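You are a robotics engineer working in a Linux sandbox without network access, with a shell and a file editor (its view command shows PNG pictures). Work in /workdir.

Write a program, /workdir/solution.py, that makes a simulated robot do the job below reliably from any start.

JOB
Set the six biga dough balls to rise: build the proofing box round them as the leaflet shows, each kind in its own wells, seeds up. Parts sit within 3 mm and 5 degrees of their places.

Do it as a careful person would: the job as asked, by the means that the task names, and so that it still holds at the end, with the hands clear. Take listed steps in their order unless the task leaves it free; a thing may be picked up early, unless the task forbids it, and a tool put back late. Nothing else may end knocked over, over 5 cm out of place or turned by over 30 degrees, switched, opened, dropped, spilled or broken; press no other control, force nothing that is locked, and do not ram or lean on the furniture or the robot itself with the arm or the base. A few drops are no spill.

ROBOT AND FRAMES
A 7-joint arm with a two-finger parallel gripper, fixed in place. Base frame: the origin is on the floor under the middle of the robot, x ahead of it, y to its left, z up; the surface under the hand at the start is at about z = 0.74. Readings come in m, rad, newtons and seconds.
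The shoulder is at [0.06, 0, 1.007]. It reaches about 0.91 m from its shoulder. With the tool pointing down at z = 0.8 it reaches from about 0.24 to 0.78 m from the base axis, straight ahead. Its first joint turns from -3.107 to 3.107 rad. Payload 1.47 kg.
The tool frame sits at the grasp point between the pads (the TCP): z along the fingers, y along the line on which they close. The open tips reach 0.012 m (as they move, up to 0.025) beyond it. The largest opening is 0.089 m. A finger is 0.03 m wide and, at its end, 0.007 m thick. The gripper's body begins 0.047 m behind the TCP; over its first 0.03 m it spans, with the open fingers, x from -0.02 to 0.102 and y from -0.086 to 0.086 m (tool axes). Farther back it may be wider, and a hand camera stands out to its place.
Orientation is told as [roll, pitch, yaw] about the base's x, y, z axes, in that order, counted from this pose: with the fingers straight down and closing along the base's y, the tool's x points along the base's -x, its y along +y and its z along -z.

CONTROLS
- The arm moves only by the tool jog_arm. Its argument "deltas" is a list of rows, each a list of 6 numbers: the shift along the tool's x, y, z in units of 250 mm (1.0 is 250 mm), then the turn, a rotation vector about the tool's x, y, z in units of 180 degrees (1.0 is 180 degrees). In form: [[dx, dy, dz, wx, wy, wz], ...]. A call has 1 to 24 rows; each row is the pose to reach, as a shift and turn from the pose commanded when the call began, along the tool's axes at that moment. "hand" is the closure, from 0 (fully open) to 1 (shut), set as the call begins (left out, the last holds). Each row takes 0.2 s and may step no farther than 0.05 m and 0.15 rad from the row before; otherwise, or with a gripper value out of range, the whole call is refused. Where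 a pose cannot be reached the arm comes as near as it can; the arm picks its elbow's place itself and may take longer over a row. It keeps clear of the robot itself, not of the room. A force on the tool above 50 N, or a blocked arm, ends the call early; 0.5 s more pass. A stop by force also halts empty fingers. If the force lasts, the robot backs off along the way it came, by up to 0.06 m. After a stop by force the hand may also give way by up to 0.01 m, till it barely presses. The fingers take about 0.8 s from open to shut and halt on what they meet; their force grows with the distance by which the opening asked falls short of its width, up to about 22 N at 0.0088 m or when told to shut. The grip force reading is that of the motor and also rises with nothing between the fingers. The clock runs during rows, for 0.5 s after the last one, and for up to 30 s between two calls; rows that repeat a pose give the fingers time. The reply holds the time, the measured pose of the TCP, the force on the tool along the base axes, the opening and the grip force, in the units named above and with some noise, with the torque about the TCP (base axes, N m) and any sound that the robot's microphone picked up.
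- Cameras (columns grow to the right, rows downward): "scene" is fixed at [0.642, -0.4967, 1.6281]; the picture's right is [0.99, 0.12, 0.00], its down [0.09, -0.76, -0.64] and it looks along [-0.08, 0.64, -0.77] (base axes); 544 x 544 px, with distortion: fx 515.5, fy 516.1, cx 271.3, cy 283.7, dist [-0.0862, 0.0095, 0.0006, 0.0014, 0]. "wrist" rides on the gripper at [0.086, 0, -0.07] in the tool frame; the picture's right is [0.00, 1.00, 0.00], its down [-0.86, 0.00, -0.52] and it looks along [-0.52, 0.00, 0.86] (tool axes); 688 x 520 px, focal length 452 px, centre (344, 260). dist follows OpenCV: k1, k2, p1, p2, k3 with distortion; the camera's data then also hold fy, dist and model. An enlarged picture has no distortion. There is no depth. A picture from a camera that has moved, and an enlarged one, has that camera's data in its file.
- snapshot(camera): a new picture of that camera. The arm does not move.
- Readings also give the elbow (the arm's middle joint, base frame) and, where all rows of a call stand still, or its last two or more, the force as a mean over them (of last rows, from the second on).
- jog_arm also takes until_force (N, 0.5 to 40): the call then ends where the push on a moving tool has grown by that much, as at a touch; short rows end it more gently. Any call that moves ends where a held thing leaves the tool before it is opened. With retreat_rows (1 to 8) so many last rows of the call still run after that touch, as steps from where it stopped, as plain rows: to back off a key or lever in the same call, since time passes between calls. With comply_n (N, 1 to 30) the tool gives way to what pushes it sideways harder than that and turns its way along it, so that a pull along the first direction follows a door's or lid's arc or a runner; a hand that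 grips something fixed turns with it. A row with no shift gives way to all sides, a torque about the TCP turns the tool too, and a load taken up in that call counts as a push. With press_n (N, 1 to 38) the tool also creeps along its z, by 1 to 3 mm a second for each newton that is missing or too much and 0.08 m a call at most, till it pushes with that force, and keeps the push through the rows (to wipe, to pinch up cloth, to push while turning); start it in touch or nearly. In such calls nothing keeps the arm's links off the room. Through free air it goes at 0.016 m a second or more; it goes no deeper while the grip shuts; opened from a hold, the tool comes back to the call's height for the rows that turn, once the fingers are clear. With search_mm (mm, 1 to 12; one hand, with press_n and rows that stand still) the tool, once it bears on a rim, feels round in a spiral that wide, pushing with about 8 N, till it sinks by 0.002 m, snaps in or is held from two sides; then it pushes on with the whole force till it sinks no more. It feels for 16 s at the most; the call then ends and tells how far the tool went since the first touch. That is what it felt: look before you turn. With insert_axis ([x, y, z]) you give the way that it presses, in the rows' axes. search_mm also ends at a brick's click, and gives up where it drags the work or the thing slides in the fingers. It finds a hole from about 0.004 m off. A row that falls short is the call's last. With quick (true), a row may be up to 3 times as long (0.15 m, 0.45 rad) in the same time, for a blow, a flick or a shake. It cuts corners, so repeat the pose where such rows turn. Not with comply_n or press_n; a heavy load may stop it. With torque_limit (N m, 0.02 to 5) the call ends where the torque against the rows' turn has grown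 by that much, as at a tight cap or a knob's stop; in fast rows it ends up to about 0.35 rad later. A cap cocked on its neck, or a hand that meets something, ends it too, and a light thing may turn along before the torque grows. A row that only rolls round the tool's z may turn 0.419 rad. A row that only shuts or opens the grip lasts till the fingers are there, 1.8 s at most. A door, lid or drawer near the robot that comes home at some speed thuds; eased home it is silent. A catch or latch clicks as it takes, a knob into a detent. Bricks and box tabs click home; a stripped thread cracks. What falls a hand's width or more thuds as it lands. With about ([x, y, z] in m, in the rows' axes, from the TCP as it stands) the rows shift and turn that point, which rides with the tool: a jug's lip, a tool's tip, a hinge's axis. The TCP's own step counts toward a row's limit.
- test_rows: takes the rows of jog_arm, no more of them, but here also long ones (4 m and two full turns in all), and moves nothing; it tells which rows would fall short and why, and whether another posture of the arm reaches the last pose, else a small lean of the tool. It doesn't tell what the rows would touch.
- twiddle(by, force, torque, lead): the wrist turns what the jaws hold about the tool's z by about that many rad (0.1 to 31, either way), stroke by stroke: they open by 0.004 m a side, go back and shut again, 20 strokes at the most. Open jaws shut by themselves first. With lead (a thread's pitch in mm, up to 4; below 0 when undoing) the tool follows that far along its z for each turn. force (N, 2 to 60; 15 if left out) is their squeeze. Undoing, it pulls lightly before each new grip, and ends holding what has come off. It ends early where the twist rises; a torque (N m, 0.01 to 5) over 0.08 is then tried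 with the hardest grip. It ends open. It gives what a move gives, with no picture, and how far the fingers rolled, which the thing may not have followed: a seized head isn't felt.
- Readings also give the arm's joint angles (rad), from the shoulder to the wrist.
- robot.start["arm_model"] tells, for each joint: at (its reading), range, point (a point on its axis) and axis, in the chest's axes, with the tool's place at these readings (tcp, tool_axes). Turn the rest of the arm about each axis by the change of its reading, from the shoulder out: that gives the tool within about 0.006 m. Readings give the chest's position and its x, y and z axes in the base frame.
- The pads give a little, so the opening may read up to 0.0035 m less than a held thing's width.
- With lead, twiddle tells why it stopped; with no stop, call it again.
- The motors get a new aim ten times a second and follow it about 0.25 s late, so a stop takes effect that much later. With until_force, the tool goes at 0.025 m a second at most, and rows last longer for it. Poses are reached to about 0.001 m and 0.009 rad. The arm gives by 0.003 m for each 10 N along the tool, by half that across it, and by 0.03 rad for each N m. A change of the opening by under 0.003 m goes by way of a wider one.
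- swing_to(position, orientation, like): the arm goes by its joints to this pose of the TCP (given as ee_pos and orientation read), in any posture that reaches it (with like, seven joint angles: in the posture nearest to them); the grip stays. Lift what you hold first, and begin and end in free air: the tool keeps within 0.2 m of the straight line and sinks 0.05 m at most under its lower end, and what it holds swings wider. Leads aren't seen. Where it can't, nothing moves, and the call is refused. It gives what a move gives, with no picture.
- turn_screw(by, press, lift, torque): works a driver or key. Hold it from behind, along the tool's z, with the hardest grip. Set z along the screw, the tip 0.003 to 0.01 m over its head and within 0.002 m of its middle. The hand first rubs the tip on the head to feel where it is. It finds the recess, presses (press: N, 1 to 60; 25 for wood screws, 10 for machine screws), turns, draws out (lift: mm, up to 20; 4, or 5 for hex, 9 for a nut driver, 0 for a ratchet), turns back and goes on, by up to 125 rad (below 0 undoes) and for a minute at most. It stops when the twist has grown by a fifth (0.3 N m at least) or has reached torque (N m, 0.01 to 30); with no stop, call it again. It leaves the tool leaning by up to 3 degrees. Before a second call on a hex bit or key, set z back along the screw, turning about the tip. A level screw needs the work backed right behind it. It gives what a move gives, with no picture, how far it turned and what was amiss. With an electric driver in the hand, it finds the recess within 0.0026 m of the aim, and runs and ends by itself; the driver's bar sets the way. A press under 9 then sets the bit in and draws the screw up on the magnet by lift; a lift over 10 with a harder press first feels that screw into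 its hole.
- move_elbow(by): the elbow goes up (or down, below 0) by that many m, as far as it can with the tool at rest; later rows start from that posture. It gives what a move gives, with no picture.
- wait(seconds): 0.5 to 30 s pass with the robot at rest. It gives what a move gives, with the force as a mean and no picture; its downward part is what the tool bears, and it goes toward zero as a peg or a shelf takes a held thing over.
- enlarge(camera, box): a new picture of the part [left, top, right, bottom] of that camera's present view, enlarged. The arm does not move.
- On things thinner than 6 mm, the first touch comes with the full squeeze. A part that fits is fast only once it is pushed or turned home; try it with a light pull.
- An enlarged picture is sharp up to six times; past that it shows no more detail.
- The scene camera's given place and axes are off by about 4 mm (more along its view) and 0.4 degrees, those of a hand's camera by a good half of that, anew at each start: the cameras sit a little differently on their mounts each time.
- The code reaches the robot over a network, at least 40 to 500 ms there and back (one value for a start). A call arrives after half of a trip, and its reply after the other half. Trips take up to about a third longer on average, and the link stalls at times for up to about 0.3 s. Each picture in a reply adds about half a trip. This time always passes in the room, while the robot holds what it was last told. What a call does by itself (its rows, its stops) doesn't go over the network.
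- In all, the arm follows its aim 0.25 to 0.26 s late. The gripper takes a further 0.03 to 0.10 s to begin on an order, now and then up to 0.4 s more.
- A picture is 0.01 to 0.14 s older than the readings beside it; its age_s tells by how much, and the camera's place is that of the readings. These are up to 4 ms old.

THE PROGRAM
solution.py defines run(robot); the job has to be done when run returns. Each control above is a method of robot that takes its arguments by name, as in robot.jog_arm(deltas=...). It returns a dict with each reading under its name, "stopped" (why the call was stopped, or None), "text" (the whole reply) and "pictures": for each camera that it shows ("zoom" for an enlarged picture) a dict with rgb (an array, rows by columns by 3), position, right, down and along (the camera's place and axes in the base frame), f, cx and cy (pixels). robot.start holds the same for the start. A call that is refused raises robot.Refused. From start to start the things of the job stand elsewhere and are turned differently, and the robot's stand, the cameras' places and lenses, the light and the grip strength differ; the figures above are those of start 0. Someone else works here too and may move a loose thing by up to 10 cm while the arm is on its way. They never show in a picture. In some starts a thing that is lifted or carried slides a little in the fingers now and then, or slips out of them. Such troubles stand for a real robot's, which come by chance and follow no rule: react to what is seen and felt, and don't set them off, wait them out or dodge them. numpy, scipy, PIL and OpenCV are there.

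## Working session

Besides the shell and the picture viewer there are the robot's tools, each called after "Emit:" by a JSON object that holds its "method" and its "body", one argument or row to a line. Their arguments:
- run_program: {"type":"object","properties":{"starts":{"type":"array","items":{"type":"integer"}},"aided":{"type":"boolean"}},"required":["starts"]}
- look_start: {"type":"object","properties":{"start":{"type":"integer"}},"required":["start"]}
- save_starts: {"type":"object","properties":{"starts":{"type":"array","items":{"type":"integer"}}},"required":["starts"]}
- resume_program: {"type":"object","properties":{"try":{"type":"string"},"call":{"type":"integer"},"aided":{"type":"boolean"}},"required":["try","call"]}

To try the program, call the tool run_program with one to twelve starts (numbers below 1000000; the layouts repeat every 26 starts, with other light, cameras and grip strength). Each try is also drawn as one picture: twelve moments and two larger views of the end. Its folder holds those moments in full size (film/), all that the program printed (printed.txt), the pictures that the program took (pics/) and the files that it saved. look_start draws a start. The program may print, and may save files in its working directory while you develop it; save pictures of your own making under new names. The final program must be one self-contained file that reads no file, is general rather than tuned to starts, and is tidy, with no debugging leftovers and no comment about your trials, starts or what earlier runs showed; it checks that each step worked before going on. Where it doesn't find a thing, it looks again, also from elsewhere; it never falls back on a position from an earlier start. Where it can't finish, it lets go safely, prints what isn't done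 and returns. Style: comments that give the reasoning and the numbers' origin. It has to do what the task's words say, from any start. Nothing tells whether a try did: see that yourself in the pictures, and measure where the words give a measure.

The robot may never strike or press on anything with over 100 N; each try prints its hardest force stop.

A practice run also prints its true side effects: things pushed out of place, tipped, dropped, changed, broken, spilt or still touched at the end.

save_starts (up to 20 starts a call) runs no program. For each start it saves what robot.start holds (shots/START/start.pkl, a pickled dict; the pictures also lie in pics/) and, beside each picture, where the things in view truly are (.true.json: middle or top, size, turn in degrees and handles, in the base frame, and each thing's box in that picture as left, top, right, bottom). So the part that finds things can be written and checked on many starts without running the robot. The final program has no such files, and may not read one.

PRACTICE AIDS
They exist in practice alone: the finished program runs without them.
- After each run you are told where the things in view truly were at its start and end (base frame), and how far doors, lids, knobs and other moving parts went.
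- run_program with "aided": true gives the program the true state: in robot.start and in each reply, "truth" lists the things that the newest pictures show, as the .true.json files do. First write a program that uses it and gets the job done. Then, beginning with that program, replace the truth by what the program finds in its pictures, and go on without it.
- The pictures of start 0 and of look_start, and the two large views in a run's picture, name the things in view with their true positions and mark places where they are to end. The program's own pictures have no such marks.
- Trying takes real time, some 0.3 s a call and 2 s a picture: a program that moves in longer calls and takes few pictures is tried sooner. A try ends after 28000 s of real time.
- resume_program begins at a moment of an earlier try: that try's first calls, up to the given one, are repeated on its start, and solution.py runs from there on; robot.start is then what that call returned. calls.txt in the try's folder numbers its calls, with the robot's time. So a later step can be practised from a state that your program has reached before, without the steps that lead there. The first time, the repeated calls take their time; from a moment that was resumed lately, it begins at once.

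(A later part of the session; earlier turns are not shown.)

```bash
cd /workdir && cat dev/src/80_skills.py dev/src/90_job.py
```

```text
# --------------------------------------------------------------------------------------
# Choosing grips
# --------------------------------------------------------------------------------------

APPROACH_PLAY = 10 * MM     # the fingers come down this much wider than the part
RELEASE_PLAY = 4 * MM       # and leave this much wider, as there is little room in the box
LAST_STRETCH = 0.04         # so far they come and go along their own direction


class Planner(Watcher):
    def effort(self, tool, gap, cloud, limit):
        """How awkward it is to bring the hand to this pose; inf where it is over limit."""
        lean = lean_of(tool)
        least = 4 * MM / max(limit - 3 * lean ** 2, 1e-6)       # the room that limit asks for
        least = max(least, 1.0 * MM)
        if lean > 60 * DEG or least > 12 * MM:
            return np.inf
        room = min(self.room(tool, gap, cloud), 12 * MM)
        if room < least or any(self.arm.posture(p, 0.17) is None for p in (tool, raised(tool, 0.03))):
            return np.inf
        near = backed(tool, LAST_STRETCH)
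        top = self.aloft(backed(near, 0.02), gap, False)
        for p in [backed(tool, LAST_STRETCH / 2), near, *Arm.line(near, top)]:
            room = min(room, self.room(p, gap, cloud))
            if room < least:
                return np.inf
        lifted = self.arm.within_reach(at_height(tool, self.ceiling() + 0.1))
        if any(self.arm.posture(p, 0.15) is None for p in (near, top, lifted)):
            return np.inf
        return 4 * MM / room + 3 * lean ** 2

    def best_place(self, thing, in_hand, width, places, limit=99):
        """Of the places, with all the turns that leave the part the same, the easiest."""
        best, chosen = limit, None
        for place in places:
            cloud = self.obstacles(thing, place)
            for turned in thing.kind.turns:
                tool = place @ turned @ inverse(in_hand)
                cost = self.effort(tool, width + RELEASE_PLAY, cloud, best - 0.01)
                if cost < best:
                    best, chosen = cost, place @ turned
        return best, chosen

    def choose_grip(self, thing, where, places):
        """The grip that is easiest both for taking a thing at where and for setting it down
        at one of the places, or None."""
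        cloud, placing, best, chosen = self.obstacles(thing, where), {}, 99, None
        for grip in sorted(thing.kind.grips, key=lambda g: g.cost + lean_of(where @ g.taking)):
            # Grips that differ only by a turn that leaves the part the same set it down alike.
            alike = min(tuple((t @ grip.tool).round(4).flat) for t in thing.kind.turns)
            limit = best - grip.cost - placing.get(alike, 0.33) - 0.01
            cost = self.effort(where @ grip.taking, grip.width + APPROACH_PLAY, cloud, limit)
            if cost < limit:
                if alike not in placing:
                    placing[alike] = self.best_place(thing, inverse(grip.tool), grip.width,
                                                     places, best)[0]
                if grip.cost + cost + placing[alike] < best:
                    best, chosen = grip.cost + cost + placing[alike], grip
        return chosen

    def resting_places(self, thing, goal):
        """Places on the bare table, in easy reach, from which a thing can be taken to goal."""
        spots = self.table[::7]
        spots = spots[np.abs(np.hypot(*(spots - self.arm.pivots[0, :2]).T) - 0.48) < 0.1]
        sides = ConvexHull(self.table).equations
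        room = np.minimum(KDTree(self.obstacles(thing)[:, :2]).query(spots)[0],
                          -(spots @ sides[:, :2].T + sides[:, 2]).max(1))
        x, y = spots[room.argmax()]
        if room.max() < thing.kind.shape.radius + 0.02:
            return []
        if thing.kind is K_THERMOMETER:
            places = list(thermometer_rests(x, y, ways=2))[::2]
        else:
            places = [level(x, y, TABLE, yaw * DEG) for yaw in range(0, 180, 30)]
        return [place for place in places if self.choose_grip(thing, place, [goal])]


# --------------------------------------------------------------------------------------
# Taking and setting down
# --------------------------------------------------------------------------------------

class Bump(Trouble):
    """The hand touched something where all should be free."""


class Builder(Planner):
    def creep(self, goal, step=0.02):
        """A straight move near other things. A light touch ends it, and the hand goes back."""
        start = self.arm.aim
        stop = self.arm.jog(Arm.line(start, goal, step) + [goal], until_force=4)
        if stop and distance(self.arm.tool, goal) > 2.5 * MM:
            self.arm.move(start, step=0.02)
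            raise Bump(f"the hand was stopped on its way ({stop})")

    def take(self, thing, grip):
        arm, gap = self.arm, grip.width + APPROACH_PLAY
        self.rise()
        if abs(arm.asked_gap - gap) > 1 * MM:
            arm.set_gap(gap)
        self.travel(self.aloft(backed(thing.where @ grip.taking, LAST_STRETCH + 0.02), gap, False))
        views = [self.picture()]
        self.refit(thing, views)
        self.creep(backed(thing.where @ grip.taking, LAST_STRETCH))
        views.append(self.picture())
        self.refit(thing, views, 3 * MM)
        self.creep(thing.where @ grip.taking, 5 * MM)
        self.shut_on(thing, grip)
        self.held, self.grip = thing, grip
        self.in_hand = inverse(arm.tool) @ thing.where @ grip.taking @ inverse(grip.tool)
        self.taken_from, thing.host, thing.seat = thing.where, None, None
        arm.move(raised(arm.aim, 0.03), step=0.012)

    def shut_on(self, thing, grip):
        """Hard parts get the full grip. Dough gets about half: the force grows with the
        opening asked falling short of the width, by 2.5 N a millimetre."""
        arm, soft = self.arm, thing.kind.shape is BALL
        arm.set_gap(grip.width - (6 if soft else 20) * MM)
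        if soft and arm.gap < grip.width - 2 * MM:
            arm.set_gap(arm.gap - 5.5 * MM)
        if not self.holds() or not -(12 if soft else 4.5) * MM < arm.gap - grip.width < 3 * MM:
            note("shut to", arm.gap / MM)
            self.open_and_leave(max(grip.width, arm.gap) + APPROACH_PLAY)
            raise Missing(thing)

    def holds(self):
        return self.arm.gap > self.arm.asked_gap + 1.2 * MM

    def open_and_leave(self, gap):
        self.arm.set_gap(gap)
        self.held = None
        self.arm.move(backed(self.arm.aim, LAST_STRETCH), step=0.015)
        self.rise()

    def see_load(self, reach):
        """Takes a picture and measures in it how the part sits in the fingers."""
        view, kind = self.picture(), self.held.kind
        view.load, guess = [], view.tool @ self.in_hand
        if kind.shape is BALL:
            found = search(BALL, guess, [view], kind.hand_slack[:3], axes=view.tool[:3, :3])
        else:
            found = fit(kind.shape, guess, [view], kind.hand_slack, reach, frame=view.tool)
        if not self.holds() or found.support < 0.3:
            raise Trouble(f"the {kind.name} is not seen in the hand")
        self.in_hand, view.load = inverse(view.tool) @ found.where, [(kind.shape, found.where)]
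        return view

    def height_over(self, place):
        return (self.arm.tool @ self.in_hand)[2, 3] - place[2, 3]

    def sink(self, depth, step):
        """Goes straight down until the load touches; returns whether it did."""
        count = max(int(np.ceil(depth / step)), 1)
        stop = self.arm.jog([raised(self.arm.aim, -depth * (k + 1) / count) for k in range(count)],
                            until_force=3)
        if not self.holds():
            raise Trouble(f"the {self.held.kind.name} slipped out")
        return bool(stop)

    def enter(self, place, entry):
        """Lowers the load from just over the seat's rim to just under it, if it will go."""
        arm, free = self.arm, self.arm.feel()
        rim = raised(arm.aim, entry - self.height_over(place))
        for sweep in range(3):
            touched = self.sink(arm.aim[2, 3] - rim[2, 3] + 3 * MM, 1 * MM)
            push = arm.feel() - free
            note("entry", touched, push, push[3:] @ place[:3, 1], (self.height_over(place) - entry) / MM)
            if not touched and push[2] < 1.5 and abs(push[3:] @ place[:3, 1]) < 0.1:
                return True
            if sweep < 2:
                # Caught on the rim: lean on it lightly and sweep across the slot.
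                size = (1 + 0.5 * sweep) * MM
                arm.jog([shifted(rim, place[:3, :3] @ (x * size, y * size, -1.5 * MM))
                         for x in (0, 1, -1) for y in (0, 1, 2, 1, 0, -1, -2, -1)][1:]
                        + [raised(rim, -1.5 * MM)])
        return False

    def bed(self, place, unsure):
        """Lowers the load until it rests, slowly over the last stretch; returns how far it
        then is above its place."""
        fast = self.height_over(place) - unsure
        if not (fast > 5 * MM and self.sink(fast, 5 * MM)):
            self.sink(self.height_over(place) + 3 * MM, 1 * MM)
        note("left", self.height_over(place) / MM)
        return self.height_over(place)

    def centre(self, place):
        """The arm wanders by a millimetre or so as it sinks. Where no seat guides the load,
        it is lifted a little and set down again if that has happened."""
        for _ in range(2):
            miss = (place - self.arm.tool @ self.in_hand)[:3, 3] * (1, 1, 0)
            note("centre", miss / MM)
            if np.linalg.norm(miss) < 1.2 * MM:
                return
            up = raised(self.arm.aim, 2 * MM)
            self.arm.move(up, shifted(up, whole_steps(miss, SHIFT_STEP)))
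            self.sink(4 * MM, 1 * MM)

    def let_go(self, place):
        self.relocate(self.held, place)
        self.open_and_leave(self.grip.width + RELEASE_PLAY)

    def easiest(self, places):
        place = self.best_place(self.held, self.in_hand, self.grip.width, places)[1]
        if place is None:
            raise Trouble(f"the {self.held.kind.name} cannot be set down as it is held")
        return place

    def lay_down(self, places):
        """Puts the load down on the table, at one of the places."""
        place = self.easiest(places)
        self.travel(self.aloft(place @ inverse(self.in_hand), self.arm.gap, True))
        self.see_load(6 * MM)
        self.creep(raised(place, 0.02) @ inverse(self.in_hand))
        self.bed(place, 12 * MM)
        self.let_go(place)

    def set_down(self, host, seat):
        """Sets the load in a seat of host. Load and host are measured in the same pictures,
        so the arm's own errors, a millimetre or so, drop out."""
        arm, thing, kind = self.arm, self.held, self.held.kind
        place = self.easiest([host.where @ seat])
        turned = inverse(host.where) @ place
        # A ball that lay askew hangs lower than it seems to.
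        unsure = (11 if kind.shape is BALL else 5) * MM
        over = raised(turned, kind.entry + unsure)
        # The camera looks back under the hand, so from beyond the seat it sees more of host.
        above = self.aloft(place @ inverse(self.in_hand), arm.gap, True)
        self.travel(shifted(above, 0.05 * unit(above[:3, 0] * (1, 1, 0))))
        from_above = self.see_load(6 * MM)
        self.refit(host, [from_above], 5 * MM, HOST_SLACK)
        for _ in range(3):
            tool = host.where @ over @ inverse(self.in_hand)
            arm.move(at_height(tool, arm.aim[2, 3]))
            self.creep(tool)
            close = self.picture() if kind.shape is BALL else self.see_load(3 * MM)
            self.refit(host, [from_above, close], 3 * MM, HOST_SLACK)
            arm.settle(host.where @ over @ inverse(self.in_hand), self.in_hand[:3, 3])
            start, place = arm.aim, host.where @ turned
            if kind.entry == 0 or self.enter(place, kind.entry):
                if self.bed(place, unsure) < unsure - 2 * MM:
                    if kind.entry == 0:
                        self.centre(place)
                    thing.host, thing.seat = host, seat
                    return self.let_go(place)
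            arm.move(start, step=0.02)
        raise Trouble(f"the {kind.name} does not go in")


# --------------------------------------------------------------------------------------
# The job
# --------------------------------------------------------------------------------------

def seat_at(x, y, z, yaw=0):
    return level(x * MM, y * MM, z * MM, yaw * DEG)


def well(column, row):
    return seat_at(column * WELL_X, row * WELL_Y, WELL_FLOOR)


# The leaflet's steps as (part, what takes it, its seat there). The tile goes in before the
# rails of the same step, which would leave the fingers no room.
STEPS = [(K_TILE, K_BASE, seat_at(0, 0, PLATE_TOP)),
         (K_RAIL, K_BASE, seat_at(0, 50, PLATE_TOP)), (K_RAIL, K_BASE, seat_at(0, -50, PLATE_TOP)),
         (K_PAN, K_BASE, seat_at(0, 0, PLATE_TOP + 20)),
         (FLOURED, K_PAN, well(0, 1)), (FLOURED, K_PAN, well(0, -1)),
         (POPPY, K_PAN, well(1, 1)), (POPPY, K_PAN, well(-1, -1)),
         (FLAX, K_PAN, well(-1, 1)), (FLAX, K_PAN, well(1, -1)),
         (K_LONG, K_BASE, seat_at(0, 85.5, PLATE_TOP)),
         (K_LONG, K_BASE, seat_at(0, -85.5, PLATE_TOP)),
         (K_SHORT, K_BASE, seat_at(115.5, 0, PLATE_TOP, 90)),
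         (K_SHORT, K_BASE, seat_at(-115.5, 0, PLATE_TOP, 90)),
         (K_LID, K_BASE, seat_at(0, 0, POST_TOP - 9)),
         (K_THERMOMETER, K_LID, seat_at(0, 0, KNOB_TOP - 58))]


class Job(Builder):
    def fetch(self, kind, host, seat):
        """Takes a part of this kind, in a grip in which it can be set in its seat. Where
        there is none, the part is first laid down in a handier way."""
        goal = host.where @ seat
        loose = [t for t in self.things if t.kind is kind and not t.lost]
        loose = [t for t in loose if t.seat is seat] or [t for t in loose if not t.host]
        # One that has fallen into the box goes first, else the farthest: it may swing outward.
        loose.sort(key=lambda t: (distance(t.where, host.where) > 0.13,
                                  -self.arm.bearing(t.where[:3, 3])[1]))
        for thing in loose:
            grip = self.choose_grip(thing, thing.where, [goal])
            if grip:
                return self.take(thing, grip)
        for thing in loose:
            places = self.resting_places(thing, goal)
            grip = self.choose_grip(thing, thing.where, places)
            if grip:
                self.take(thing, grip)
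                self.lay_down(places)
                raise Missing(thing)
        raise Bump(f"there is no way to take the {kind.name}")

    def check(self, thing):
        """Looks whether the part lies in its place, with a margin on the 3 mm and 5 degrees."""
        view = self.picture()
        self.refit(thing.host, [view], 3 * MM, HOST_SLACK)
        self.refit(thing, [view])
        off = inverse(thing.host.where @ thing.seat) @ thing.where
        skew = abs(wrap(yaw_of(off), np.pi)) if len(thing.kind.turns) == 2 else 0
        note("check", off[:3, 3] / MM, skew / DEG, tilt_of(off) / DEG)
        if np.hypot(*off[:2, 3]) > 2.3 * MM or skew > 2 * DEG:
            raise Trouble(f"the {thing.kind.name} lies {np.hypot(*off[:2, 3]) / MM:.1f} mm off")

    def recover(self, trouble):
        print(f"Trying again: {trouble}.")
        note("TROUBLE", trouble)
        if self.held and not self.holds():
            thing, self.held = self.held, None
            thing.where, thing.lost = at_height(self.arm.tool @ self.in_hand, TABLE), True
        if self.lacking():
            self.look_round(self.lacking()[0].where[:3, 3])
        elif isinstance(trouble, Bump):
            self.take_stock()

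    def put(self, kind, host, seat):
        for _ in range(6):
            try:
                if not self.held:
                    self.fetch(kind, host, seat)
                thing = self.held
                self.set_down(host, seat)
                return self.check(thing)
            except Trouble as trouble:
                self.recover(trouble)
        raise Trouble(f"the {kind.name} is not in its place")
```

```bash
cd /workdir && cat dev/src/50_vision.py dev/src/55_match.py
```

```text
# --------------------------------------------------------------------------------------
# Pictures, and fitting shapes to them
# --------------------------------------------------------------------------------------

def hand_boxes(gap):
    """The hand as (low corner, high corner) boxes in the tool frame, in m."""
    g, tip = gap / 2 / MM, tip_depth(gap) / MM
    spread = 52 + 34 * gap / FULL_GAP
    boxes = []
    for s in (1, -1):
        boxes += [((-16, 16), (s * g, s * (g + 7.5)), (tip - 41, tip)),             # pad
                  ((-9, 9), (s * g, s * (g + 14.5)), (tip - 41, tip - 8.5)),        # its back
                  ((-14, 14), (s * g, s * (g + 19)), (tip - 56, tip - 40)),         # knuckle
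                  ((-10, 10), (s * g, s * (g + 36)), (-60, tip - 52))]              # link
    boxes += [((-10, 10), (-spread, spread), (-95, tip - 59)),                      # outer links
              ((-28, 28), (-53, 53), (-100, -47)), ((-42, 42), (-55, 55), (-290, -100)),
              ((28, 112), (-15, 15), (-128, -66)),                                  # camera
              ((-56, -28), (-18, 18), (-124, -83))]                                 # rear box
    return np.sort(np.array(boxes, float), axis=2).transpose(0, 2, 1) * MM


class Lens:
    """The correction from a camera's reported pose to its true one, and its colour cast."""

    def __init__(self):
        self.fix, self.cast = np.eye(4), np.zeros(2, np.float32)

    def balance(self, views):
        """Takes the green of the table as the zero of all hues."""
        hues = np.vstack([view.hues[view.free > 0][::7] for view in views])
        self.cast = np.median(hues[(hues < -0.04).all(1)], axis=0)


def blurred(image, sigma):
    return cv2.GaussianBlur(image, (0, 0), sigma)


def despeckled(image, size):
    """The image without its bright specks of up to size pixels."""
    size = int(np.clip(size, 3, 41)) | 1
    return cv2.morphologyEx(image, cv2.MORPH_OPEN,
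                            cv2.getStructuringElement(cv2.MORPH_ELLIPSE, (size, size)))


class View:
    """One picture, with the camera's pose and the hand's at that moment."""

    def __init__(self, reading, camera, lens):
        picture = reading["pictures"][camera]
        self.lens, self.tool, self.gap = lens, tool_pose(reading), reading["finger_gap"]
        self.rgb = blurred(picture["rgb"].astype(np.float32), 0.6)
        # Ratios of colours stay the same in light and shade, hence the logarithm.
        self.log = np.log(self.rgb + 6)
        self.hues = self.log[..., ::2] - self.log[..., 1:2]
        axes = np.column_stack([picture["right"], picture["down"], picture["along"]])
        self.reported = pose(picture["position"], Rotation.from_matrix(axes).as_matrix())
        self.focal = np.array([picture["f"], picture.get("fy", picture["f"])])
        self.centre = np.array([picture["cx"], picture["cy"]]) - 0.5
        self.size = np.array(self.rgb.shape[1::-1])
        self.load = []                      # (shape, pose) of what the hand holds
        self.free = np.ones(self.rgb.shape[:2], np.uint8)
        for low, high in hand_boxes(self.gap)[:8]:
            corners = list(itertools.product(*zip(low - 1.5 * MM, high + 1.5 * MM)))
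            pixels, depth = self.project(apply(self.tool, corners))
            if depth.min() > 0:
                cv2.fillConvexPoly(self.free, cv2.convexHull(pixels.astype(np.int32)), 0)

    @property
    def camera(self):
        return self.reported @ self.lens.fix

    @property
    def eye(self):
        return self.camera[:3, 3]

    def project(self, points):
        local = apply(inverse(self.camera), points)
        depth = local[..., 2]
        return self.centre + self.focal * local[..., :2] / np.maximum(depth, 1e-3)[..., None], depth

    def on_level(self, pixels, z):
        """The points at height z that the pixels show."""
        flat = (np.asarray(pixels, float) - self.centre) / self.focal
        rays = np.concatenate([flat, np.ones_like(flat[..., :1])], -1) @ self.camera[:3, :3].T
        return self.eye + rays * ((z - self.eye[2]) / rays[..., 2:])

    def cover(self, parts):
        """A mask of the pixels that the parts, given as (shape, pose), take up."""
        mask = np.zeros_like(self.free)
        for shape, where in parts:
            for solid in shape.solids:
                pixels, depth = self.project(apply(where, solid.corners))
                if depth.min() > 0.01:
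                    cv2.fillConvexPoly(mask, cv2.convexHull(pixels.round().astype(np.int32)), 1)
        return cv2.dilate(mask, np.ones((5, 5), np.uint8))

    def shows(self, points, border=3):
        """Which points lie in the picture and not behind a finger."""
        pixels, depth = self.project(points)
        good = (depth > 0.02) & ((pixels > border) & (pixels < self.size - 1 - border)).all(-1)
        u, v = pixels[good].round().astype(int).T
        good[good] = self.free[v, u] > 0
        return good


def sample(image, pixels):
    pixels = pixels.astype(np.float32)
    return cv2.remap(image, pixels[..., 0], pixels[..., 1], cv2.INTER_LINEAR,
                     borderMode=cv2.BORDER_REPLICATE)


def visible_edges(view, shape, where, hiding, most=700):
    """The shape's edge points that the view shows; hiding lists (shape, pose) in the way."""
    rows = shape.edges(apply(inverse(where), view.eye))
    rows = rows[view.shows(apply(where, rows[:, 0]))]
    rows = rows[::len(rows) // most + 1]
    for other, place in [*hiding, *view.load]:
        if len(rows):
            back = inverse(place)
            rows = rows[other.entry(apply(back, view.eye), apply(back @ where, rows[:, 0])) > 0.995]
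    return rows


def edge_normals(view, where, rows):
    """For each edge point, the direction in the picture that leads outward across it."""
    points = apply(where, rows[:, 0])
    tangent, outward = (view.project(points + 1e-4 * rows[:, k] @ where[:3, :3].T)[0]
                        - view.project(points)[0] for k in (1, 2))
    normal = unit(tangent)[:, ::-1] * (1, -1)
    return normal * np.where(np.sum(normal * outward, 1) < 0, -1, 1)[:, None]


def find_edges(view, shape, where, rows, window):
    """Looks across each expected edge, within window pixels, for the steepest step.

    Returns the pixels found, the outward normals and the steps' strengths (0 for none)."""
    pixels, normal = view.project(apply(where, rows[:, 0]))[0], edge_normals(view, where, rows)
    tangent = normal[:, ::-1] * (1, -1)
    offsets = np.arange(-window - 1, window + 1.01, 0.5)
    across = pixels[:, None] + offsets[:, None] * normal[:, None]
    profile = sum(sample(view.rgb, across + k * tangent[:, None]) for k in (-1.2, 0, 1.2)) / 3
    fall = profile[:, :-2] - profile[:, 2:]
    fall = np.linalg.norm(fall, axis=2) if shape.colour is None else fall @ shape.colour
    left, middle, right = fall[:, :-2], fall[:, 1:-1], fall[:, 2:]
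    offsets = offsets[2:-2]
    peaks = np.where((middle >= left) & (middle > right), np.maximum(middle, 0), 0)
    best = np.argmax(peaks * np.exp(-0.7 * (offsets / window) ** 2), axis=1)
    index = np.arange(len(rows)), best
    bend = np.minimum(left[index] - 2 * middle[index] + right[index], -1e-6)
    found = offsets[best] + 0.5 * np.clip(0.5 * (left[index] - right[index]) / bend, -0.5, 0.5)
    return pixels + found[:, None] * normal, normal, peaks[index]


WEAKEST_EDGE = 2.5                        # grey levels per pixel; the grain stays below it

# A pose matched to pictures. support tells from 0 to 1 how well all its edges were found,
# firm the same for those that most surely tell whether it is still there.
Fit = namedtuple("Fit", "where support firm")


def fit(shape, where, views, slack, reach, hiding=(), frame=None, lens_slack=(0,) * 6):
    """Moves a shape until its edges lie on those in the views, first looking reach (m) far.

    slack holds how far it may be from the first guess, as three shifts (m) and three turns
    (rad) along the axes of frame; a 0 holds that direction. With lens_slack the camera's
    mounting is fitted too."""
    frame = pose(where[:3, 3]) if frame is None else frame
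    slack = np.r_[slack, lens_slack]
    free, lens = slack > 0, views[0].lens
    first, first_fix, state = where, lens.fix, np.zeros(12)
    for number, share in enumerate((1, 0.7, 0.45, 0.25, 0, 0)):
        if number % 2 == 0:
            edges = [visible_edges(view, shape, where, hiding) for view in views]
        matches, strength, window = [], [], []
        for view, rows in zip(views, edges):
            if len(rows):
                # Errors count in pixels, or in the shape's own roughness where that is more.
                scale = view.focal[0] / np.median(view.project(apply(where, rows[:, 0]))[1])
                least = max(1.0, shape.rough * scale)
                wide = max(share * reach * scale, 2 * least)
                pixels, normal, step = find_edges(view, shape, where, rows, wide)
                matches.append((view, rows[:, 0], pixels, normal / least))
                strength, window = np.r_[strength, step], np.r_[window, [wide / least] * len(rows)]
        if not matches:
            lens.fix = first_fix
            return Fit(first, 0, 0)
        weight = (strength > WEAKEST_EDGE) * np.minimum(strength / (np.median(strength) + 1), 1)
        for cut in (window, window * 0.7, np.maximum(window * 0.5, 1.2)):
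            errors, jacobians = [], []
            for view, local, pixels, normal in matches:
                points = apply(where, local)
                seen = apply(inverse(view.camera), points)
                errors.append(np.sum(normal * (pixels - view.project(points)[0]), 1))
                pull = normal * view.focal / seen[:, 2:]
                pull = np.c_[pull, -np.sum(pull * seen[:, :2], 1) / seen[:, 2]]
                in_frame = pull @ view.camera[:3, :3].T @ frame[:3, :3]
                lever = apply(inverse(frame), points) - state[:3]
                jacobians.append(np.c_[in_frame, np.cross(lever, in_frame),
                                       -pull, -np.cross(seen, pull)])
            error, jacobian = np.concatenate(errors), np.vstack(jacobians)[:, free]
            # Neighbouring edge points share their errors, so each counts for little.
            w = 0.3 * weight * np.maximum(1 - (error / cut) ** 2, 0) ** 2
            prior = 1 / slack[free] ** 2
            state[free] += np.linalg.solve(jacobian.T @ (w[:, None] * jacobian) + np.diag(prior),
                                           jacobian.T @ (w * error) - prior * state[free])
            where = frame @ pose(state[:3], turn(state[3:6])) @ inverse(frame) @ first
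            lens.fix = first_fix @ pose(state[6:9], turn(state[9:]))
    # A part that has slid along its length still matches its long edges, so both sorts of
    # edge must be found, and in the newest view, before its place is trusted.
    found = (np.abs(error) < 1.2) & (weight > 0)
    newest, lengthwise = found[len(found) - len(edges[-1]):], np.abs(edges[-1][:, 1, 0]) > 0.7
    firm = min(newest[sort].sum() / max(sort.sum(), 8) for sort in (lengthwise, ~lengthwise))
    return Fit(where, found.sum() / max(len(found), 100), firm)


SEED_LINE = 14 * MM                       # the seeds reach down to about a ball's widest part


def outline_scores(view, shape, where, shifts, hiding, width):
    """For each shift of a shape, how well its edges stand out in the view (0 to 1), and the
    share of them that can be seen. Colours are compared width (m) either side of an edge."""
    rows = visible_edges(view, shape, where, hiding, most=110)
    if len(rows) < 12:
        return np.zeros((2, len(shifts)))
    points = apply(where, rows[:, 0])
    pixels, depth = view.project(points + shifts[:, None])
    scale = view.focal[0] / np.median(depth)
    normal = edge_normals(view, where, rows) * max(width * scale, 1.0)
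    # Only the part of the picture that is needed gets filtered.
    low = np.clip(pixels.min((0, 1)) - 8 * MM * scale, 0, view.size - 8).astype(int)
    high = np.clip(pixels.max((0, 1)) + 8 * MM * scale, 8, view.size).astype(int)
    image, at = view.log[low[1]:high[1], low[0]:high[0]], pixels - low

    def contrast(picture):
        picture = blurred(picture, 0.5 * max(width * scale, 1.0))
        step = sample(picture, at - normal) - sample(picture, at + normal)
        grey = step.mean(2, keepdims=True)
        size = np.sqrt(np.square(grey[..., 0]) + 4 * np.square(step - grey).sum(2))
        return size / (size + 0.1)          # a faint edge counts nearly as much as a sharp one

    score = contrast(image)
    if shape is BALL:
        # Seeds make edges everywhere. So the seeded part is judged without its specks, and
        # specks beyond the outline show that it is in the wrong place.
        plain = despeckled(image, SPECK * scale)
        specks = blurred(np.minimum((image - plain).mean(2), 0.3), MM * scale)
        score = np.where(rows[:, 0, 2] > SEED_LINE, contrast(plain), score)
        score -= 2 * sample(specks, at + unit(normal) * 3 * MM * scale)
    seen = sample(view.free, pixels) * ((pixels > 2) & (pixels < view.size - 3)).all(2)
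    return np.array([(score * seen).sum(1) / np.maximum(seen.sum(1), 0.7 * len(rows)),
                     np.full(len(shifts), min(len(rows) / 60, 1))])


def search(shape, where, views, spans, hiding=(), axes=np.eye(3), finest=0.5 * MM):
    """Tries all shifts within spans (m, along axes), first on a coarse grid, then on finer
    ones round the best. Unlike fit, this cannot be caught by a wrong edge nearby."""
    spans, step = np.array(spans, float), max(max(spans) / 8, 2 * MM)
    while True:
        steps = [step * np.arange(-n, n + 1) for n in np.floor(spans / step + 0.5)]
        shifts = np.stack(np.meshgrid(*steps), -1).reshape(-1, 3) @ axes.T
        score, share = np.stack([outline_scores(view, shape, where, shifts, hiding,
                                                max(0.6 * step, MM)) for view in views], 1)
        mean = (score * share).sum(0) / np.maximum(share.sum(0), 1)
        where = shifted(where, shifts[mean.argmax()])
        if step <= finest:
            return Fit(where, mean.max(), score[-1, mean.argmax()])
        spans, step = np.minimum(spans, step), step / 2
```

```bash
cd /workdir && cat dev/src/65_find.py dev/src/75_watch.py
```

```text
# --------------------------------------------------------------------------------------
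# Finding things
# --------------------------------------------------------------------------------------

CELL = 4 * MM               # the grid of the maps that show the table from above


def likeness(view, tint, scale):
    """From 0 to 1, how well each pixel fits a tint; scale is in pixels per metre."""
    hues, specks = view.hues - view.lens.cast, 0
    if tint[2] != ANY:
        grey = view.log[..., 1]
        specks = blurred(np.minimum(grey - despeckled(grey, SPECK * scale), 0.3), 3 * MM * scale)
        hues = blurred(hues, 2 * MM * scale)
    return np.prod([np.clip(np.minimum(value - low, high - value) / 0.04 + 0.5, 0, 1)
                    * np.ones_like(view.free, np.float32)
                    for value, (low, high) in zip((hues[..., 0], hues[..., 1], specks), tint)], 0)


class Overhead:
    """A part of the table as seen from straight above, pieced together from views."""

    def __init__(self, views, outline):
        """outline holds points on the table; things are looked for within their hull."""
        self.views, self.corner = views, outline.min(0) - 0.1
        self.size = tuple(int(side / CELL) for side in outline.max(0) + 0.1 - self.corner)
        self.within = np.zeros(self.size[::-1], np.uint8)
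        cv2.fillConvexPoly(self.within, cv2.convexHull(self.cells(outline)), 1)

    def cells(self, points):
        return ((points[..., :2] - self.corner) / CELL).round().astype(np.int32)

    def place(self, column, row):
        return self.corner + CELL * np.array([column, row]).T

    def bare_table(self):
        """Points at which the views show the table's green; stray green elsewhere is left out."""
        green = cv2.erode(np.uint8(self.map(GREEN, TABLE) > 0.2), np.ones((3, 3), np.uint8))
        _, patch = cv2.connectedComponents(cv2.dilate(green, np.ones((21, 21), np.uint8)))
        if not green.any():
            raise Trouble("the table is not seen")
        return self.place(*np.nonzero(green & (patch == np.bincount(patch[green > 0]).argmax()))[::-1])

    def map(self, tint, z, known=()):
        """+0.5 where the views show the tint at height z, -0.5 where not, 0 where unseen.

        Pixels that show a known thing count against the tint, but only a little, as that
        thing may be hiding the one looked for."""
        total = 0
        cells = np.array([[CELL, 0, self.corner[0]], [0, CELL, self.corner[1]], [0, 0, z], [0, 0, 1]])
        for view in self.views:
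            taken = view.cover([*known, *view.load])
            match = likeness(view, tint, view.focal[0] / (view.eye[2] - z)) * (1 - taken) - 0.5
            weight = view.free * (1 - np.float32(0.8) * taken)
            lens = np.vstack([np.c_[np.diag(view.focal), view.centre], (0, 0, 1)])
            total += cv2.warpPerspective(np.dstack([match * weight, weight]).astype(np.float32),
                                         lens @ inverse(view.camera)[:3] @ cells, self.size,
                                         flags=cv2.INTER_LINEAR | cv2.WARP_INVERSE_MAP)
        return total[..., 0] / np.maximum(total[..., 1], 0.2)

    def sightings(self, kind, z, known, most):
        """(score, pose) where the kind's footprint has its tint and the surroundings do not."""
        tinted = self.map(kind.tint, z + kind.face, known)
        radius = np.hypot(*kind.shape.corners.T[:2]).max()
        half = int(radius / CELL) + 5
        yaws = np.arange(0, 2 * np.pi / len(kind.turns), max(2 * CELL / radius, 4 * DEG))
        scores = []
        for yaw in yaws:
            inside = np.zeros((2 * half + 1,) * 2, np.uint8)
            for solid in kind.shape.solids:
                flat = apply(level(0, 0, 0, yaw), solid.corners)[:, :2] / CELL + half
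                cv2.fillConvexPoly(inside, cv2.convexHull((16 * flat).astype(np.int32)), 1, shift=4)
            around = cv2.dilate(inside, np.ones((7, 7), np.uint8)) - inside
            kernel = np.float32(inside / inside.sum() - around / around.sum())
            scores.append(cv2.filter2D(tinted, -1, kernel, borderType=cv2.BORDER_CONSTANT))
        best, which, found = np.max(scores, 0) * self.within, np.argmax(scores, 0), []
        while len(found) < most and best.max() > 0.1:
            row, column = np.unravel_index(best.argmax(), best.shape)
            found.append((best.max(), level(*self.place(column, row), z, yaws[which[row, column]])))
            span = np.maximum(0.9 * kind.shape.box[1, :2], 0.02)
            spent = apply(found[-1][1], [(*span * c, 0) for c in CORNERS])
            cv2.fillConvexPoly(best, self.cells(spent), 0)
        return found

    def identify(self, kind, known, count, riders=()):
        """The poses of up to count things of a kind, the surest first. known lists the (shape,
        pose) of other things, riders those of what sits in this one, in its own frame."""
        carrier = {BALL: BOARD, THERMOMETER: BLOCK}.get(kind.shape)
        masks = [part for part in known if part[0] is not carrier]
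        spare = 10 if kind is FLOURED else 2        # flour on the board has the same tint
        matches = []
        for z in kind.levels:
            for tinted, where in self.sightings(kind, z, masks, count + spare):
                hiding = known + [(shape, where @ seat) for shape, seat in riders]
                matches.append((tinted, pin_down(kind, where, self.views, hiding)))
        found = []
        for tinted, match in sorted(matches, key=lambda m: -m[0] - 2 * m[1].support):
            note("   cand", kind.name, tinted, match.support, match.where[:3, 3] / MM)
            if (match.support > (0.53 if kind.shape is BALL else 0.45)
                    and all(distance(match.where, w) > 0.03 for w in found)):
                found.append(match.where)
        return found[:count]


def thermometer_rests(x, y, ways=4):
    """The ways in which the thermometer can rest with its head over a point: on its rim and
    its stem's tip, on its rim alone, on its face, and upright on the block."""
    for tilt, height, headings in ((72, 22, 24), (90, 21, 24), (180, 6.5, 1), (0, 71.5, 1))[:ways]:
        for k in range(headings):
            axes = turn(UP * 2 * np.pi * k / headings) @ turn((0, tilt * DEG, 0))
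            yield pose(np.array([x, y, TABLE + height * MM]) - axes @ THERMOMETER_HEAD, axes)


def pin_down(kind, where, views, hiding):
    """Matches a kind's edges to the views, from a sighting that may be a centimetre off."""
    views = [view for view in views if view.shows(apply(where, kind.shape.corners)).mean() > 0.2]
    if not views:
        return Fit(where, 0, 0)
    if kind.shape is BALL:
        return search(BALL, at_height(where, TABLE + 6 * MM), views, (0.014, 0.014, 0.006), hiding)
    if kind is K_THERMOMETER:
        tried = [search(THERMOMETER, rest, views[-3:], (14 * MM, 14 * MM, 0), hiding, finest=2 * MM)
                 for rest in thermometer_rests(*where[:2, 3])]
        fits = [fit(THERMOMETER, t.where, views, (0.003, 0.003, 0.002, 0.04, 0.04, 0.15), 3 * MM,
                    hiding, pose(apply(t.where, THERMOMETER_HEAD)))
                for t in sorted(tried, key=lambda t: -t.support)[:6]]
        return max(fits, key=lambda f: f.support)
    for reach in (12 * MM, 4 * MM):
        found = fit(kind.shape, where, views, kind.rest_slack * (2, 2, 1, 1, 1, 1), reach, hiding,
                    level(*where[:3, 3], yaw_of(where)))
        where = found.where
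    return found


# --------------------------------------------------------------------------------------
# Keeping track of where things are
# --------------------------------------------------------------------------------------

HOST_SLACK = (2 * MM, 2 * MM, 0, 0, 0, 0.008)       # for what has been measured well before
WORKSPACE = np.array([(-0.5, -1.1), (1.2, 1.1)])    # a little more than the arm can reach


class Missing(Trouble):
    def __init__(self, thing):
        super().__init__(f"the {thing.kind.name} is not where it was")
        thing.lost = True


def upright_frame(p):
    """The same pose of a round thing, spun about its own axis so that its y is level."""
    axis = p[:3, 2]
    return pose(p[:3, 3], turn(UP * np.arctan2(axis[1], axis[0])) @ turn((0, tilt_of(p), 0)))


class Watcher(Cell):
    def one(self, kind):
        return next(t for t in self.things if t.kind is kind)

    def in_the_way(self, thing):
        return [(t.kind.shape, t.where) for t in self.others(thing) if not t.lost]

    def relocate(self, thing, where):
        """Notes a thing's new pose; what sits in it has come along."""
        for other in self.things:
            if other.rides_on(thing):
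                other.where = where @ inverse(thing.where) @ other.where
        thing.where = upright_frame(where) if thing.kind is K_THERMOMETER else where

    def match(self, thing, views, reach, slack=None):
        """Measures a thing near its known pose; None if it is not there."""
        if slack is None:
            # What sits in its seat has a known height.
            slack = thing.kind.rest_slack * (1, 1, not thing.host, 1, 1, 1)
        if thing.kind.shape is BALL:
            found = search(BALL, thing.where, views, slack[:3], self.in_the_way(thing))
            return found.where if found.firm > 0.5 else None
        found = fit(thing.kind.shape, thing.where, views, slack, reach, self.in_the_way(thing),
                    level(*thing.where[:3, 3], yaw_of(thing.where)))
        return found.where if found.support > 0.35 and found.firm > 0.2 else None

    def refit(self, thing, views, reach=6 * MM, slack=None):
        where = self.match(thing, views, reach, slack)
        if where is None:
            raise Missing(thing)
        self.relocate(thing, where)

    def survey(self, offset):
        """Pictures from straight above, along two arcs round the robot as far as the table goes.

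        Walls may stand at its edges, so the hand stays well inside the part already seen."""
        arm, views = self.arm, []
        foot = arm.pivots[0] * (1, 1, 0)
        first = arm.bearing(self.robot.start["ee_pos"])[0] + offset
        spots = [foot + turn(UP * (first + 0.38 * k)) @ (radius, 0, TABLE)
                 for k in sorted(range(-7, 8), key=abs) for radius in (0.42, 0.66)]
        open_spots = [0]
        while open_spots:
            spot = spots.pop(open_spots[0])
            try:
                views.append(self.look_at(spot, 0.54, arm.bearing(spot)[0] + np.pi))
            except Trouble:
                if not views:
                    raise
            self.lens.balance(views)
            self.table = Overhead(views, WORKSPACE).bare_table()
            sides = ConvexHull(self.table).equations
            open_spots = sorted((k for k, s in enumerate(spots) if (sides @ (*s[:2], 1)).max() < -0.1),
                                key=lambda k: np.linalg.norm(spots[k] - spot))
        return views

    def seek(self, views, outline):
        """Looks for the lost things in the views, within an outline on the table."""
        overhead = Overhead(views, outline)
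        for kind in KINDS:
            lost = [t for t in self.things if t.kind is kind and t.lost]
            if not lost:
                continue
            riders = [t for t in self.things if t.rides_on(lost[0])]
            known = [(t.kind.shape, t.where) for t in self.others(None)
                     if not t.lost and t not in riders]
            seats = [(t.kind.shape, inverse(lost[0].where) @ t.where) for t in riders]
            for thing, where in zip(lost, overhead.identify(kind, known, len(lost), seats)):
                # Of the turns that look alike, the one nearest to how it stood.
                where = min((where @ turned for turned in kind.turns),
                            key=lambda p: abs(wrap(yaw_of(p) - yaw_of(thing.where))))
                self.relocate(thing, where)
                thing.lost, thing.host, thing.seat = False, None, None
                note("FOUND", kind.name, where[:3, 3] / MM, yaw_of(where) / DEG, tilt_of(where) / DEG)

    def lacking(self):
        return [t for t in self.things if t.lost and (t.kind.grips or t.kind is K_BASE)]

    def take_stock(self):
        """Looks over the whole table and finds anew whatever stands loose on it."""
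        views = []
        for thing in self.others(None):
            thing.lost = thing.lost or not thing.host
        for offset in (0, 0.19):
            views += self.survey(offset)
            self.seek(views, self.table)
            if not self.lacking():
                break
        return views

    def look_round(self, point):
        """Looks for lost things near a point. Another worker moves a thing by 0.1 m at most."""
        near = self.table[np.hypot(*(self.table - point[:2]).T) < 0.25]
        facing, views = self.arm.bearing(point)[0] + np.pi, []
        for side, slant in ((0, 0), (1.3, 20), (-1.3, 20), (np.pi, 10)):
            views.append(self.look_at(point, 0.42, facing + side, CAMERA_LEAN - slant * DEG))
            if len(views) > 1:
                self.seek(views, np.vstack([near, point[:2]]))
                if not self.lacking():
                    return
        self.take_stock()

    def calibrate(self, views):
        """Fits the camera's mounting to the base, seen from all round."""
        base = self.one(K_BASE)
        middle = base.where[:3, 3] + 0.05 * UP
        facing = self.arm.bearing(middle)[0] + np.pi
        close = [self.look_at(middle, 0.33, facing + side, CAMERA_LEAN - slant * DEG)
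                 for side, slant in ((-2.2, 15), (-1, 35), (0, 0), (1, 35), (2.2, 15))]
        base.where = level(*base.where[:2, 3], TABLE, yaw_of(base.where))
        for reach in (8 * MM, 3 * MM):
            base.where = fit(BASE, base.where, views + close, (0.01, 0.01, 0.002, 0, 0, 0.05),
                             reach, lens_slack=[0.003] * 3 + [0.006] * 3).where
        if any(self.match(base, [view], 3 * MM, HOST_SLACK) is None for view in close):
            self.lens.fix = np.eye(4)
            raise Missing(base)
        for thing in self.others(base):
            if not thing.lost and thing.kind.grips and thing.kind is not K_THERMOMETER:
                found = pin_down(thing.kind, thing.where, views + close, self.in_the_way(thing))
                thing.where = found.where if found.support > 0.45 else thing.where
```

```bash
cd /workdir && cat dev/build.py dev/x_debug.py dev/x_run.py dev/t29.py dev/t30.py dev/par.sh dev/res.py dev/lg.sh dev/rl.py dev/t27.py; ls runs | tail -30; ls /tmp/det*.pkl; ps aux | grep python | head
```

```text
import glob,sys
def build(extra=(),out='/workdir/solution.py',skip=()):
    fs=[f for f in sorted(glob.glob('/workdir/dev/src/*.py')) if not any(s in f for s in skip)]
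    open(out,'w').write(''.join(open(f).read() for f in fs+list(extra)).rstrip('\n')+'\n')
if __name__=='__main__':
    build(sys.argv[1:]); build((),'/workdir/dev/S.py')
import pickle, time, traceback
LOG = []
def note(*a):
    def f(x):
        if isinstance(x, (np.ndarray, list, tuple)):
            try: return np.array2string(np.asarray(x, float), precision=2, suppress_small=True, separator=',').replace(' ', '')
            except Exception: return str(x)
        if isinstance(x, float): return '%.4g' % x
        return str(x)
    with open('log.txt', 'a') as o: o.write(' '.join(f(x) for x in a) + '\n')
SHAPES = {id(v): k for k, v in list(globals().items()) if isinstance(v, Shape)}
_fit = fit
def fit(shape, where, views, slack, *a, **k):
    r = _fit(shape, where, views, slack, *a, **k)
    fr = k.get('frame', a[2] if len(a) > 2 else None)
    fr = where if fr is None else fr
    d = inverse(fr) @ r.where @ inverse(where) @ fr
    if not QUIET:
        note('  fit', SHAPES.get(id(shape)), [getattr(v, 'n', -1) for v in views], 'd', d[:3, 3] / MM, turn_vector(d) / MM, 'sup %.2f %.2f' % (r.support, r.firm), 'at', r.where[:3, 3] / MM, '%.2f' % (yaw_of(r.where) / DEG))
        LOG.append(('fit', SHAPES.get(id(shape)), where, r.where, [getattr(v, 'n', -1) for v in views], views[0].lens.fix.copy(), r.support, fr, slack))
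    return r
_search = search
def search(shape, where, views, spans, *a, **k):
    r = _search(shape, where, views, spans, *a, **k)
    if not QUIET:
        note('  search', SHAPES.get(id(shape)), [getattr(v, 'n', -1) for v in views], 'd', (r.where - where)[:3, 3] / MM, 'sup %.2f %.2f' % (r.support, r.firm), 'at', r.where[:3, 3] / MM)
        LOG.append(('fit', SHAPES.get(id(shape)), where, r.where, [getattr(v, 'n', -1) for v in views], views[0].lens.fix.copy(), r.support, where, spans))
    return r
QUIET = False
class Spy:
    def __init__(s, robot):
        s.r, s.n, s.start, s.Refused, s.truth = robot, 0, robot.start, robot.Refused, {}
        s.keep(robot.start)
        if 'arm_model' not in s.start: note('no arm model'); s.start = {**s.start, 'arm_model': MODEL}
    def keep(s, r):
        for t in r.get('truth', []): s.truth[(t['name'], tuple(np.round(t['centre'], 2)))] = t
    def __getattr__(s, name):
        def call(**k):
            s.n += 1
            r = getattr(s.r, name)(**k); s.keep(r); s.last = r
            if name in ('snapshot', 'enlarge'): note('#%d' % s.n, name, k)
            else:
                o = {a: b for a, b in k.items() if a not in ('deltas', 'like', 'position', 'orientation')}
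                extra = [l for l in r['text'].split('\n') if any(w in l.lower() for w in ('sound', 'heard', 'short', 'left the', 'thud', 'click'))]
                note('#%d' % s.n, '%.1f' % r['clock'], name, len(k.get('deltas', [])), o or '', np.array(r['ee_pos']) / MM, 'F', r['force'], r['moment'], 'gap %.1f/%.0fN' % (r['finger_gap'] / MM, r['gripper_force']), 'q3 %.2f' % r['joint angles'][2], (r['stopped'] or '')[:70], *extra)
            return r
        return call
_picture = Cell.picture
def picture(self, *a, **k):
    v = _picture(self, *a, **k); v.n = self.robot.n; v.truth = self.robot.last.get('truth')
    LOG.append(('view', v.n, v.tool, v.gap, v.truth))
    return v
Cell.picture = picture
def dump():
    pickle.dump(LOG, open('log.pkl', 'wb'))
def save(c, n):
    si = lambda t: [k for k, s in enumerate(STEPS) if s[2] is t.seat]
    st = dict(n=n, call=c.robot.n, clock=c.arm.reading['clock'], fix=c.lens.fix, cast=c.lens.cast, aim=c.arm.aim, asked=c.arm.asked_gap, table=c.table[::5].astype(np.float16), ee=c.robot.start['ee_pos'],
              model=(c.arm.rest, c.arm.rest_tool, c.arm.pivots, c.arm.axes, c.arm.limits),
              things=[(t.kind.name, t.where, c.things.index(t.host) if t.host else -1, si(t), t.lost) for t in c.things])
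    LOG.append(('state', st)); dump()
def restore(c, st):
    a = c.arm; a.rest, a.rest_tool, a.pivots, a.axes, a.limits = st["model"]
    c.lens.fix, c.lens.cast, c.table = st['fix'], st['cast'], st['table'].astype(float); c.arm.aim = st['aim']; c.arm.asked_gap = st['asked']
    for t, (k, w, h, si, lost) in zip(c.things, st['things']):
        t.where, t.host, t.seat, t.lost = w, c.things[h] if h >= 0 else None, STEPS[si[0]][2] if si else None, lost
def resume(c):
    restore(c, STATE); c.robot.n = STATE['call'] - 1; c.robot.start = {**c.robot.start, 'ee_pos': STATE['ee']}
    return STATE['n']
def run(robot):
    robot = Spy(robot)
    try: job(robot)
    except Exception: print(traceback.format_exc()[-700:])
    dump()
def job(robot):
    c = Job(robot); first = 0
    if robot.start['clock'] > 1:
        first = resume(c)
    else:
        views = c.take_stock(); LOG.append(('nsurvey', len(views)))
        c.calibrate(views)
        print('lost', [t.kind.name for t in c.things if t.lost])
    LOG.append(('lens', c.lens.fix))
    for n, (k, hk, seat) in list(enumerate(STEPS))[first:LAST]:
        if n in SKIP: continue
        note('=====', n, k.name, 'after call', robot.n); save(c, n)
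        c.put(k, c.one(hk), seat)
    save(c, LAST)
LAST = 16; SKIP = range(10)
from t27 import *
from sv import *
import time
def scene(n):
    s=Survey(n); c=Job(Fake()); res=pickle.load(open('/tmp/det%d.pkl'%n,'rb'))
    vs=s.survey(); s.lens.balance(vs); c.table=Overhead(vs,WORKSPACE).bare_table()
    for k in KINDS:
        ts=[t for t in c.things if t.kind is k]; T=s.true(k.name); ws=[w for nm,w in res if nm==k.name]
        if len(T)==k.count and k is not K_THERMOMETER: ws=[level(*t['centre'][:2],t['centre'][2]-t['size'][2]/2,t['yaw']*DEG) for t in T]
        for t,w in zip(ts,ws): c.relocate(t,w); t.lost=False
    return c
def gs(t,g):
    tool=t.where@g.taking; return '%.0f/%.0f'%(lean_of(tool)/DEG,lean_of(g.tool)/DEG)+('c%.1f'%g.cost if g.cost>.35 else '')
if __name__=='__main__':
  for n in map(int,sys.argv[1:]):
    c=scene(n); out=[]; t0=time.time()
    for k,hk,seat in STEPS:
        host=c.one(hk); goal=host.where@seat; got=[]
        c.take=lambda t,g:got.append((t,g)); 
        def lay(places):
            t,g=got[-1]; p=c.best_place(t,inverse(g.tool),g.width,places)[1]; out.append('STAGE(%s>%.0f t%.0f)'%(gs(t,g),lean_of(p@g.tool)/DEG,tilt_of(p)/DEG)); c.relocate(t,p)
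        c.lay_down=lay
        for _ in range(2):
            try: c.fetch(k,host,seat); t,g=got[-1]; out.append(k.name[:2]+gs(t,g)); t.where=goal; t.host=host; t.seat=seat; break
            except Missing: got[-1][0].lost=False
            except Bump:
                out.append('FAIL:'+k.name[:6]); ts=[t for t in c.things if t.kind is k and not t.host]
                if ts: ts[0].where=goal; ts[0].host=host; ts[0].lost=False
                break
    print(n,'%.0fs'%(time.time()-t0),' '.join(o for o in out if not o.endswith('0/0') or len(o)>5),flush=True)
from t29 import *
def why(c,t,where,top=6,width=APPROACH_PLAY):
    cl=c.obstacles(t,where); rows=[]
    for g in t.kind.grips:
        tool=where@g.taking
        if lean_of(tool)>1.1: continue
        q=c.arm.posture(tool,-9); 
        if q is None: continue
        rm=c.room(tool,g.width+width,cl)
        rows.append((-min(rm,.003),lean_of(tool),'lean %.0f w%.0f room %.1f'%(lean_of(tool)/DEG,g.width/MM,rm/MM),q,c.arm.posture(raised(tool,.03),-9),c.arm.posture(c.arm.within_reach(at_height(tool,c.ceiling()+.1)),-9),c.effort(tool,g.width+width,cl,99)))
    for r in sorted(rows,key=lambda r:r[:2])[:top]: print('  ',*r[2:])
if __name__=='__main__':
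    c=scene(27); t=c.one(K_TILE); print(t.where[:3,3]); why(c,t,t.where,3)
    c=scene(42); 
    for t in c.things:
        if t.kind is FLOURED: print(t.where[:3,3]); why(c,t,t.where,3)
    c=scene(32); t=c.one(K_THERMOMETER); print(t.where[:3]); why(c,t,t.where)
#!/bin/bash
# par.sh script : runs it on all survey starts, in two halves
export OMP_NUM_THREADS=1 OPENBLAS_NUM_THREADS=1
python3 $1 $(seq 26 38) > /tmp/a.txt 2>&1 & python3 $1 $(seq 39 51) > /tmp/b.txt 2>&1; wait; cat /tmp/a.txt /tmp/b.txt
import sys,pickle,glob,numpy as np
sys.path.insert(0,'/workdir/dev')
from build import build
d=glob.glob('/workdir/runs/'+sys.argv[1]+'*')[0]; n=int(sys.argv[2]); last=int(sys.argv[3]) if len(sys.argv)>3 else 16
drv=sys.argv[4] if len(sys.argv)>4 else 'dev/x_run.py'
st=[e[1] for e in pickle.load(open(d+'/log.pkl','rb')) if e[0]=='state' and e[1]['n']==n][0]
model=pickle.load(open('/workdir/shots/0/start.pkl','rb'))['arm_model']
open('/tmp/x_state.py','w').write('STATE = pickle.loads(%r)\nMODEL = %r\nLAST = %d\n'%(pickle.dumps(st),model,last))
build(['dev/x_debug.py',drv,'/tmp/x_state.py']); build((),'/workdir/dev/S.py')
print(d,'call',st['call']-1,st['clock'])
#!/bin/bash
# lg.sh RUN from to : compact log between two call numbers
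awk -v a=$2 -v b=$3 '/^#/{n=substr($1,2)+0} n>=a&&n<=b' runs/$1*/log.txt | grep -v snapshot | sed -E "s/jog_arm/j/; s/ q3 [-0-9.]*//; s/\{'hand': ([0-9.]{1,5})[0-9]*\}/h\1/; s/\{'until_force': ([0-9.]*)\}/u\1/; s/stopped in row ([0-9]*): the force.*/TOUCH\1/" | cut -c1-${4:-150}
import pickle,numpy as np,json,glob,os
from dl import *
from S import *
np.set_printoptions(suppress=True,linewidth=200,precision=2)
class Run:
    def __init__(s,d):
        d=glob.glob('runs/'+d+'*')[0] if not os.path.exists(d) else d
        s.dir=d; s.log=pickle.load(open(d+'/log.pkl','rb'))
        s.V=[e for e in s.log if e[0]=='view']; s.fits=[e for e in s.log if e[0]=='fit']
        fs=sorted(glob.glob(d+'/pics/*.png'),key=lambda f:int(os.path.basename(f).split('_')[0]))[-len(s.V):]
        s.file={e[1]:f for e,f in zip(s.V,fs)}; s.e={e[1]:e for e in s.V}
        s.lens=Lens(); L=[e[1] for e in s.log if e[0]=='lens']
        if L: s.lens.fix=L[-1]
    def view(s,n,lens=None):
        e=s.e[n]; p=load(s.file[n]); T=e[2]
        v=View({'pictures':{'w':p},'ee_pos':T[:3,3],'orientation':Rot.from_matrix(T[:3,:3]@FINGERS_DOWN).as_euler('xyz'),'finger_gap':e[3]},'w',lens or s.lens)
        v.raw=p['rgb']; v.n=n; v.truth=e[4]; return v
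    def fitsof(s,n): return [(getattr(S,e[1]),e[3]) for e in s.fits if e[4] and e[4][-1]==n and e[1]]
    def show(s,ns,cols=3,scale=.75,out='v/a.png'):
        ims=[]
        for n in ns:
            I=Image.fromarray(draw(s.view(n),s.fitsof(n))); ImageDraw.Draw(I).text((3,3),'#%d'%n,fill='red'); ims.append(np.array(I))
        mont(ims,out,cols,scale)
if __name__=='__main__':
    import sys
    r=Run(sys.argv[1]); r.show([int(a) for a in sys.argv[4:]],int(sys.argv[2]),float(sys.argv[3]))
from rl import *
import sys
class Fake:
    def __init__(s): s.start=pickle.load(open('/workdir/shots/0/start.pkl','rb'))
def state(run,n=None):
    r=Run(run); st=[e[1] for e in r.log if e[0]=='state' and (n is None or e[1]['n']==n)][0]
    c=Job(Fake()); a=c.arm; a.rest,a.rest_tool,a.pivots,a.axes,a.limits=st['model']
    c.lens.fix,c.lens.cast,c.table=st['fix'],st['cast'],st['table'].astype(float); a.aim=st['aim']
    for t,(k,w,h,si,lost) in zip(c.things,st['things']): t.where,t.host,t.seat,t.lost=w,c.things[h] if h>=0 else None,STEPS[si[0]][2] if si else None,lost
    return r,c
if __name__=='__main__':
    r,c=state('019_start51')
    for t in c.things:
        if t.kind in(K_LONG,K_SHORT):
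            for g in t.kind.grips:
                tool=t.where@g.tool; cl=c.obstacles(t,t.where)
                print(t.kind.name,t.where[:3,3],np.hypot(*tool[:2,3]).round(3),c.room(tool,.015,cl)/MM,c.arm.posture(tool),c.effort(tool,.015,cl,99),c.best_place(t,inverse(g.tool),g.width,[c.one(K_BASE).where@STEPS[10][2]])[0])
014_start0
015_start0
016_start26
016_start27
016_start28
016_start29
016_start30
016_start31
016_start32
016_start33
016_start34
017_start35
017_start36
017_start37
017_start38
017_start39
017_start40
017_start41
017_start42
017_start43
018_start44
018_start45
018_start46
018_start47
018_start48
018_start49
018_start50
018_start51
019_start34
019_start51
/tmp/det26.pkl
/tmp/det27.pkl
/tmp/det28.pkl
/tmp/det29.pkl
/tmp/det30.pkl
/tmp/det31.pkl
/tmp/det32.pkl
/tmp/det33.pkl
/tmp/det34.pkl
/tmp/det35.pkl
/tmp/det36.pkl
/tmp/det37.pkl
/tmp/det38.pkl
/tmp/det39.pkl
/tmp/det40.pkl
/tmp/det41.pkl
/tmp/det42.pkl
/tmp/det43.pkl
/tmp/det44.pkl
/tmp/det45.pkl
/tmp/det46.pkl
/tmp/det47.pkl
/tmp/det48.pkl
/tmp/det49.pkl
/tmp/det50.pkl
/tmp/det51.pkl
agent     4790  0.0  0.0   4320  2624 ?        S    21:19   0:00 grep python
```

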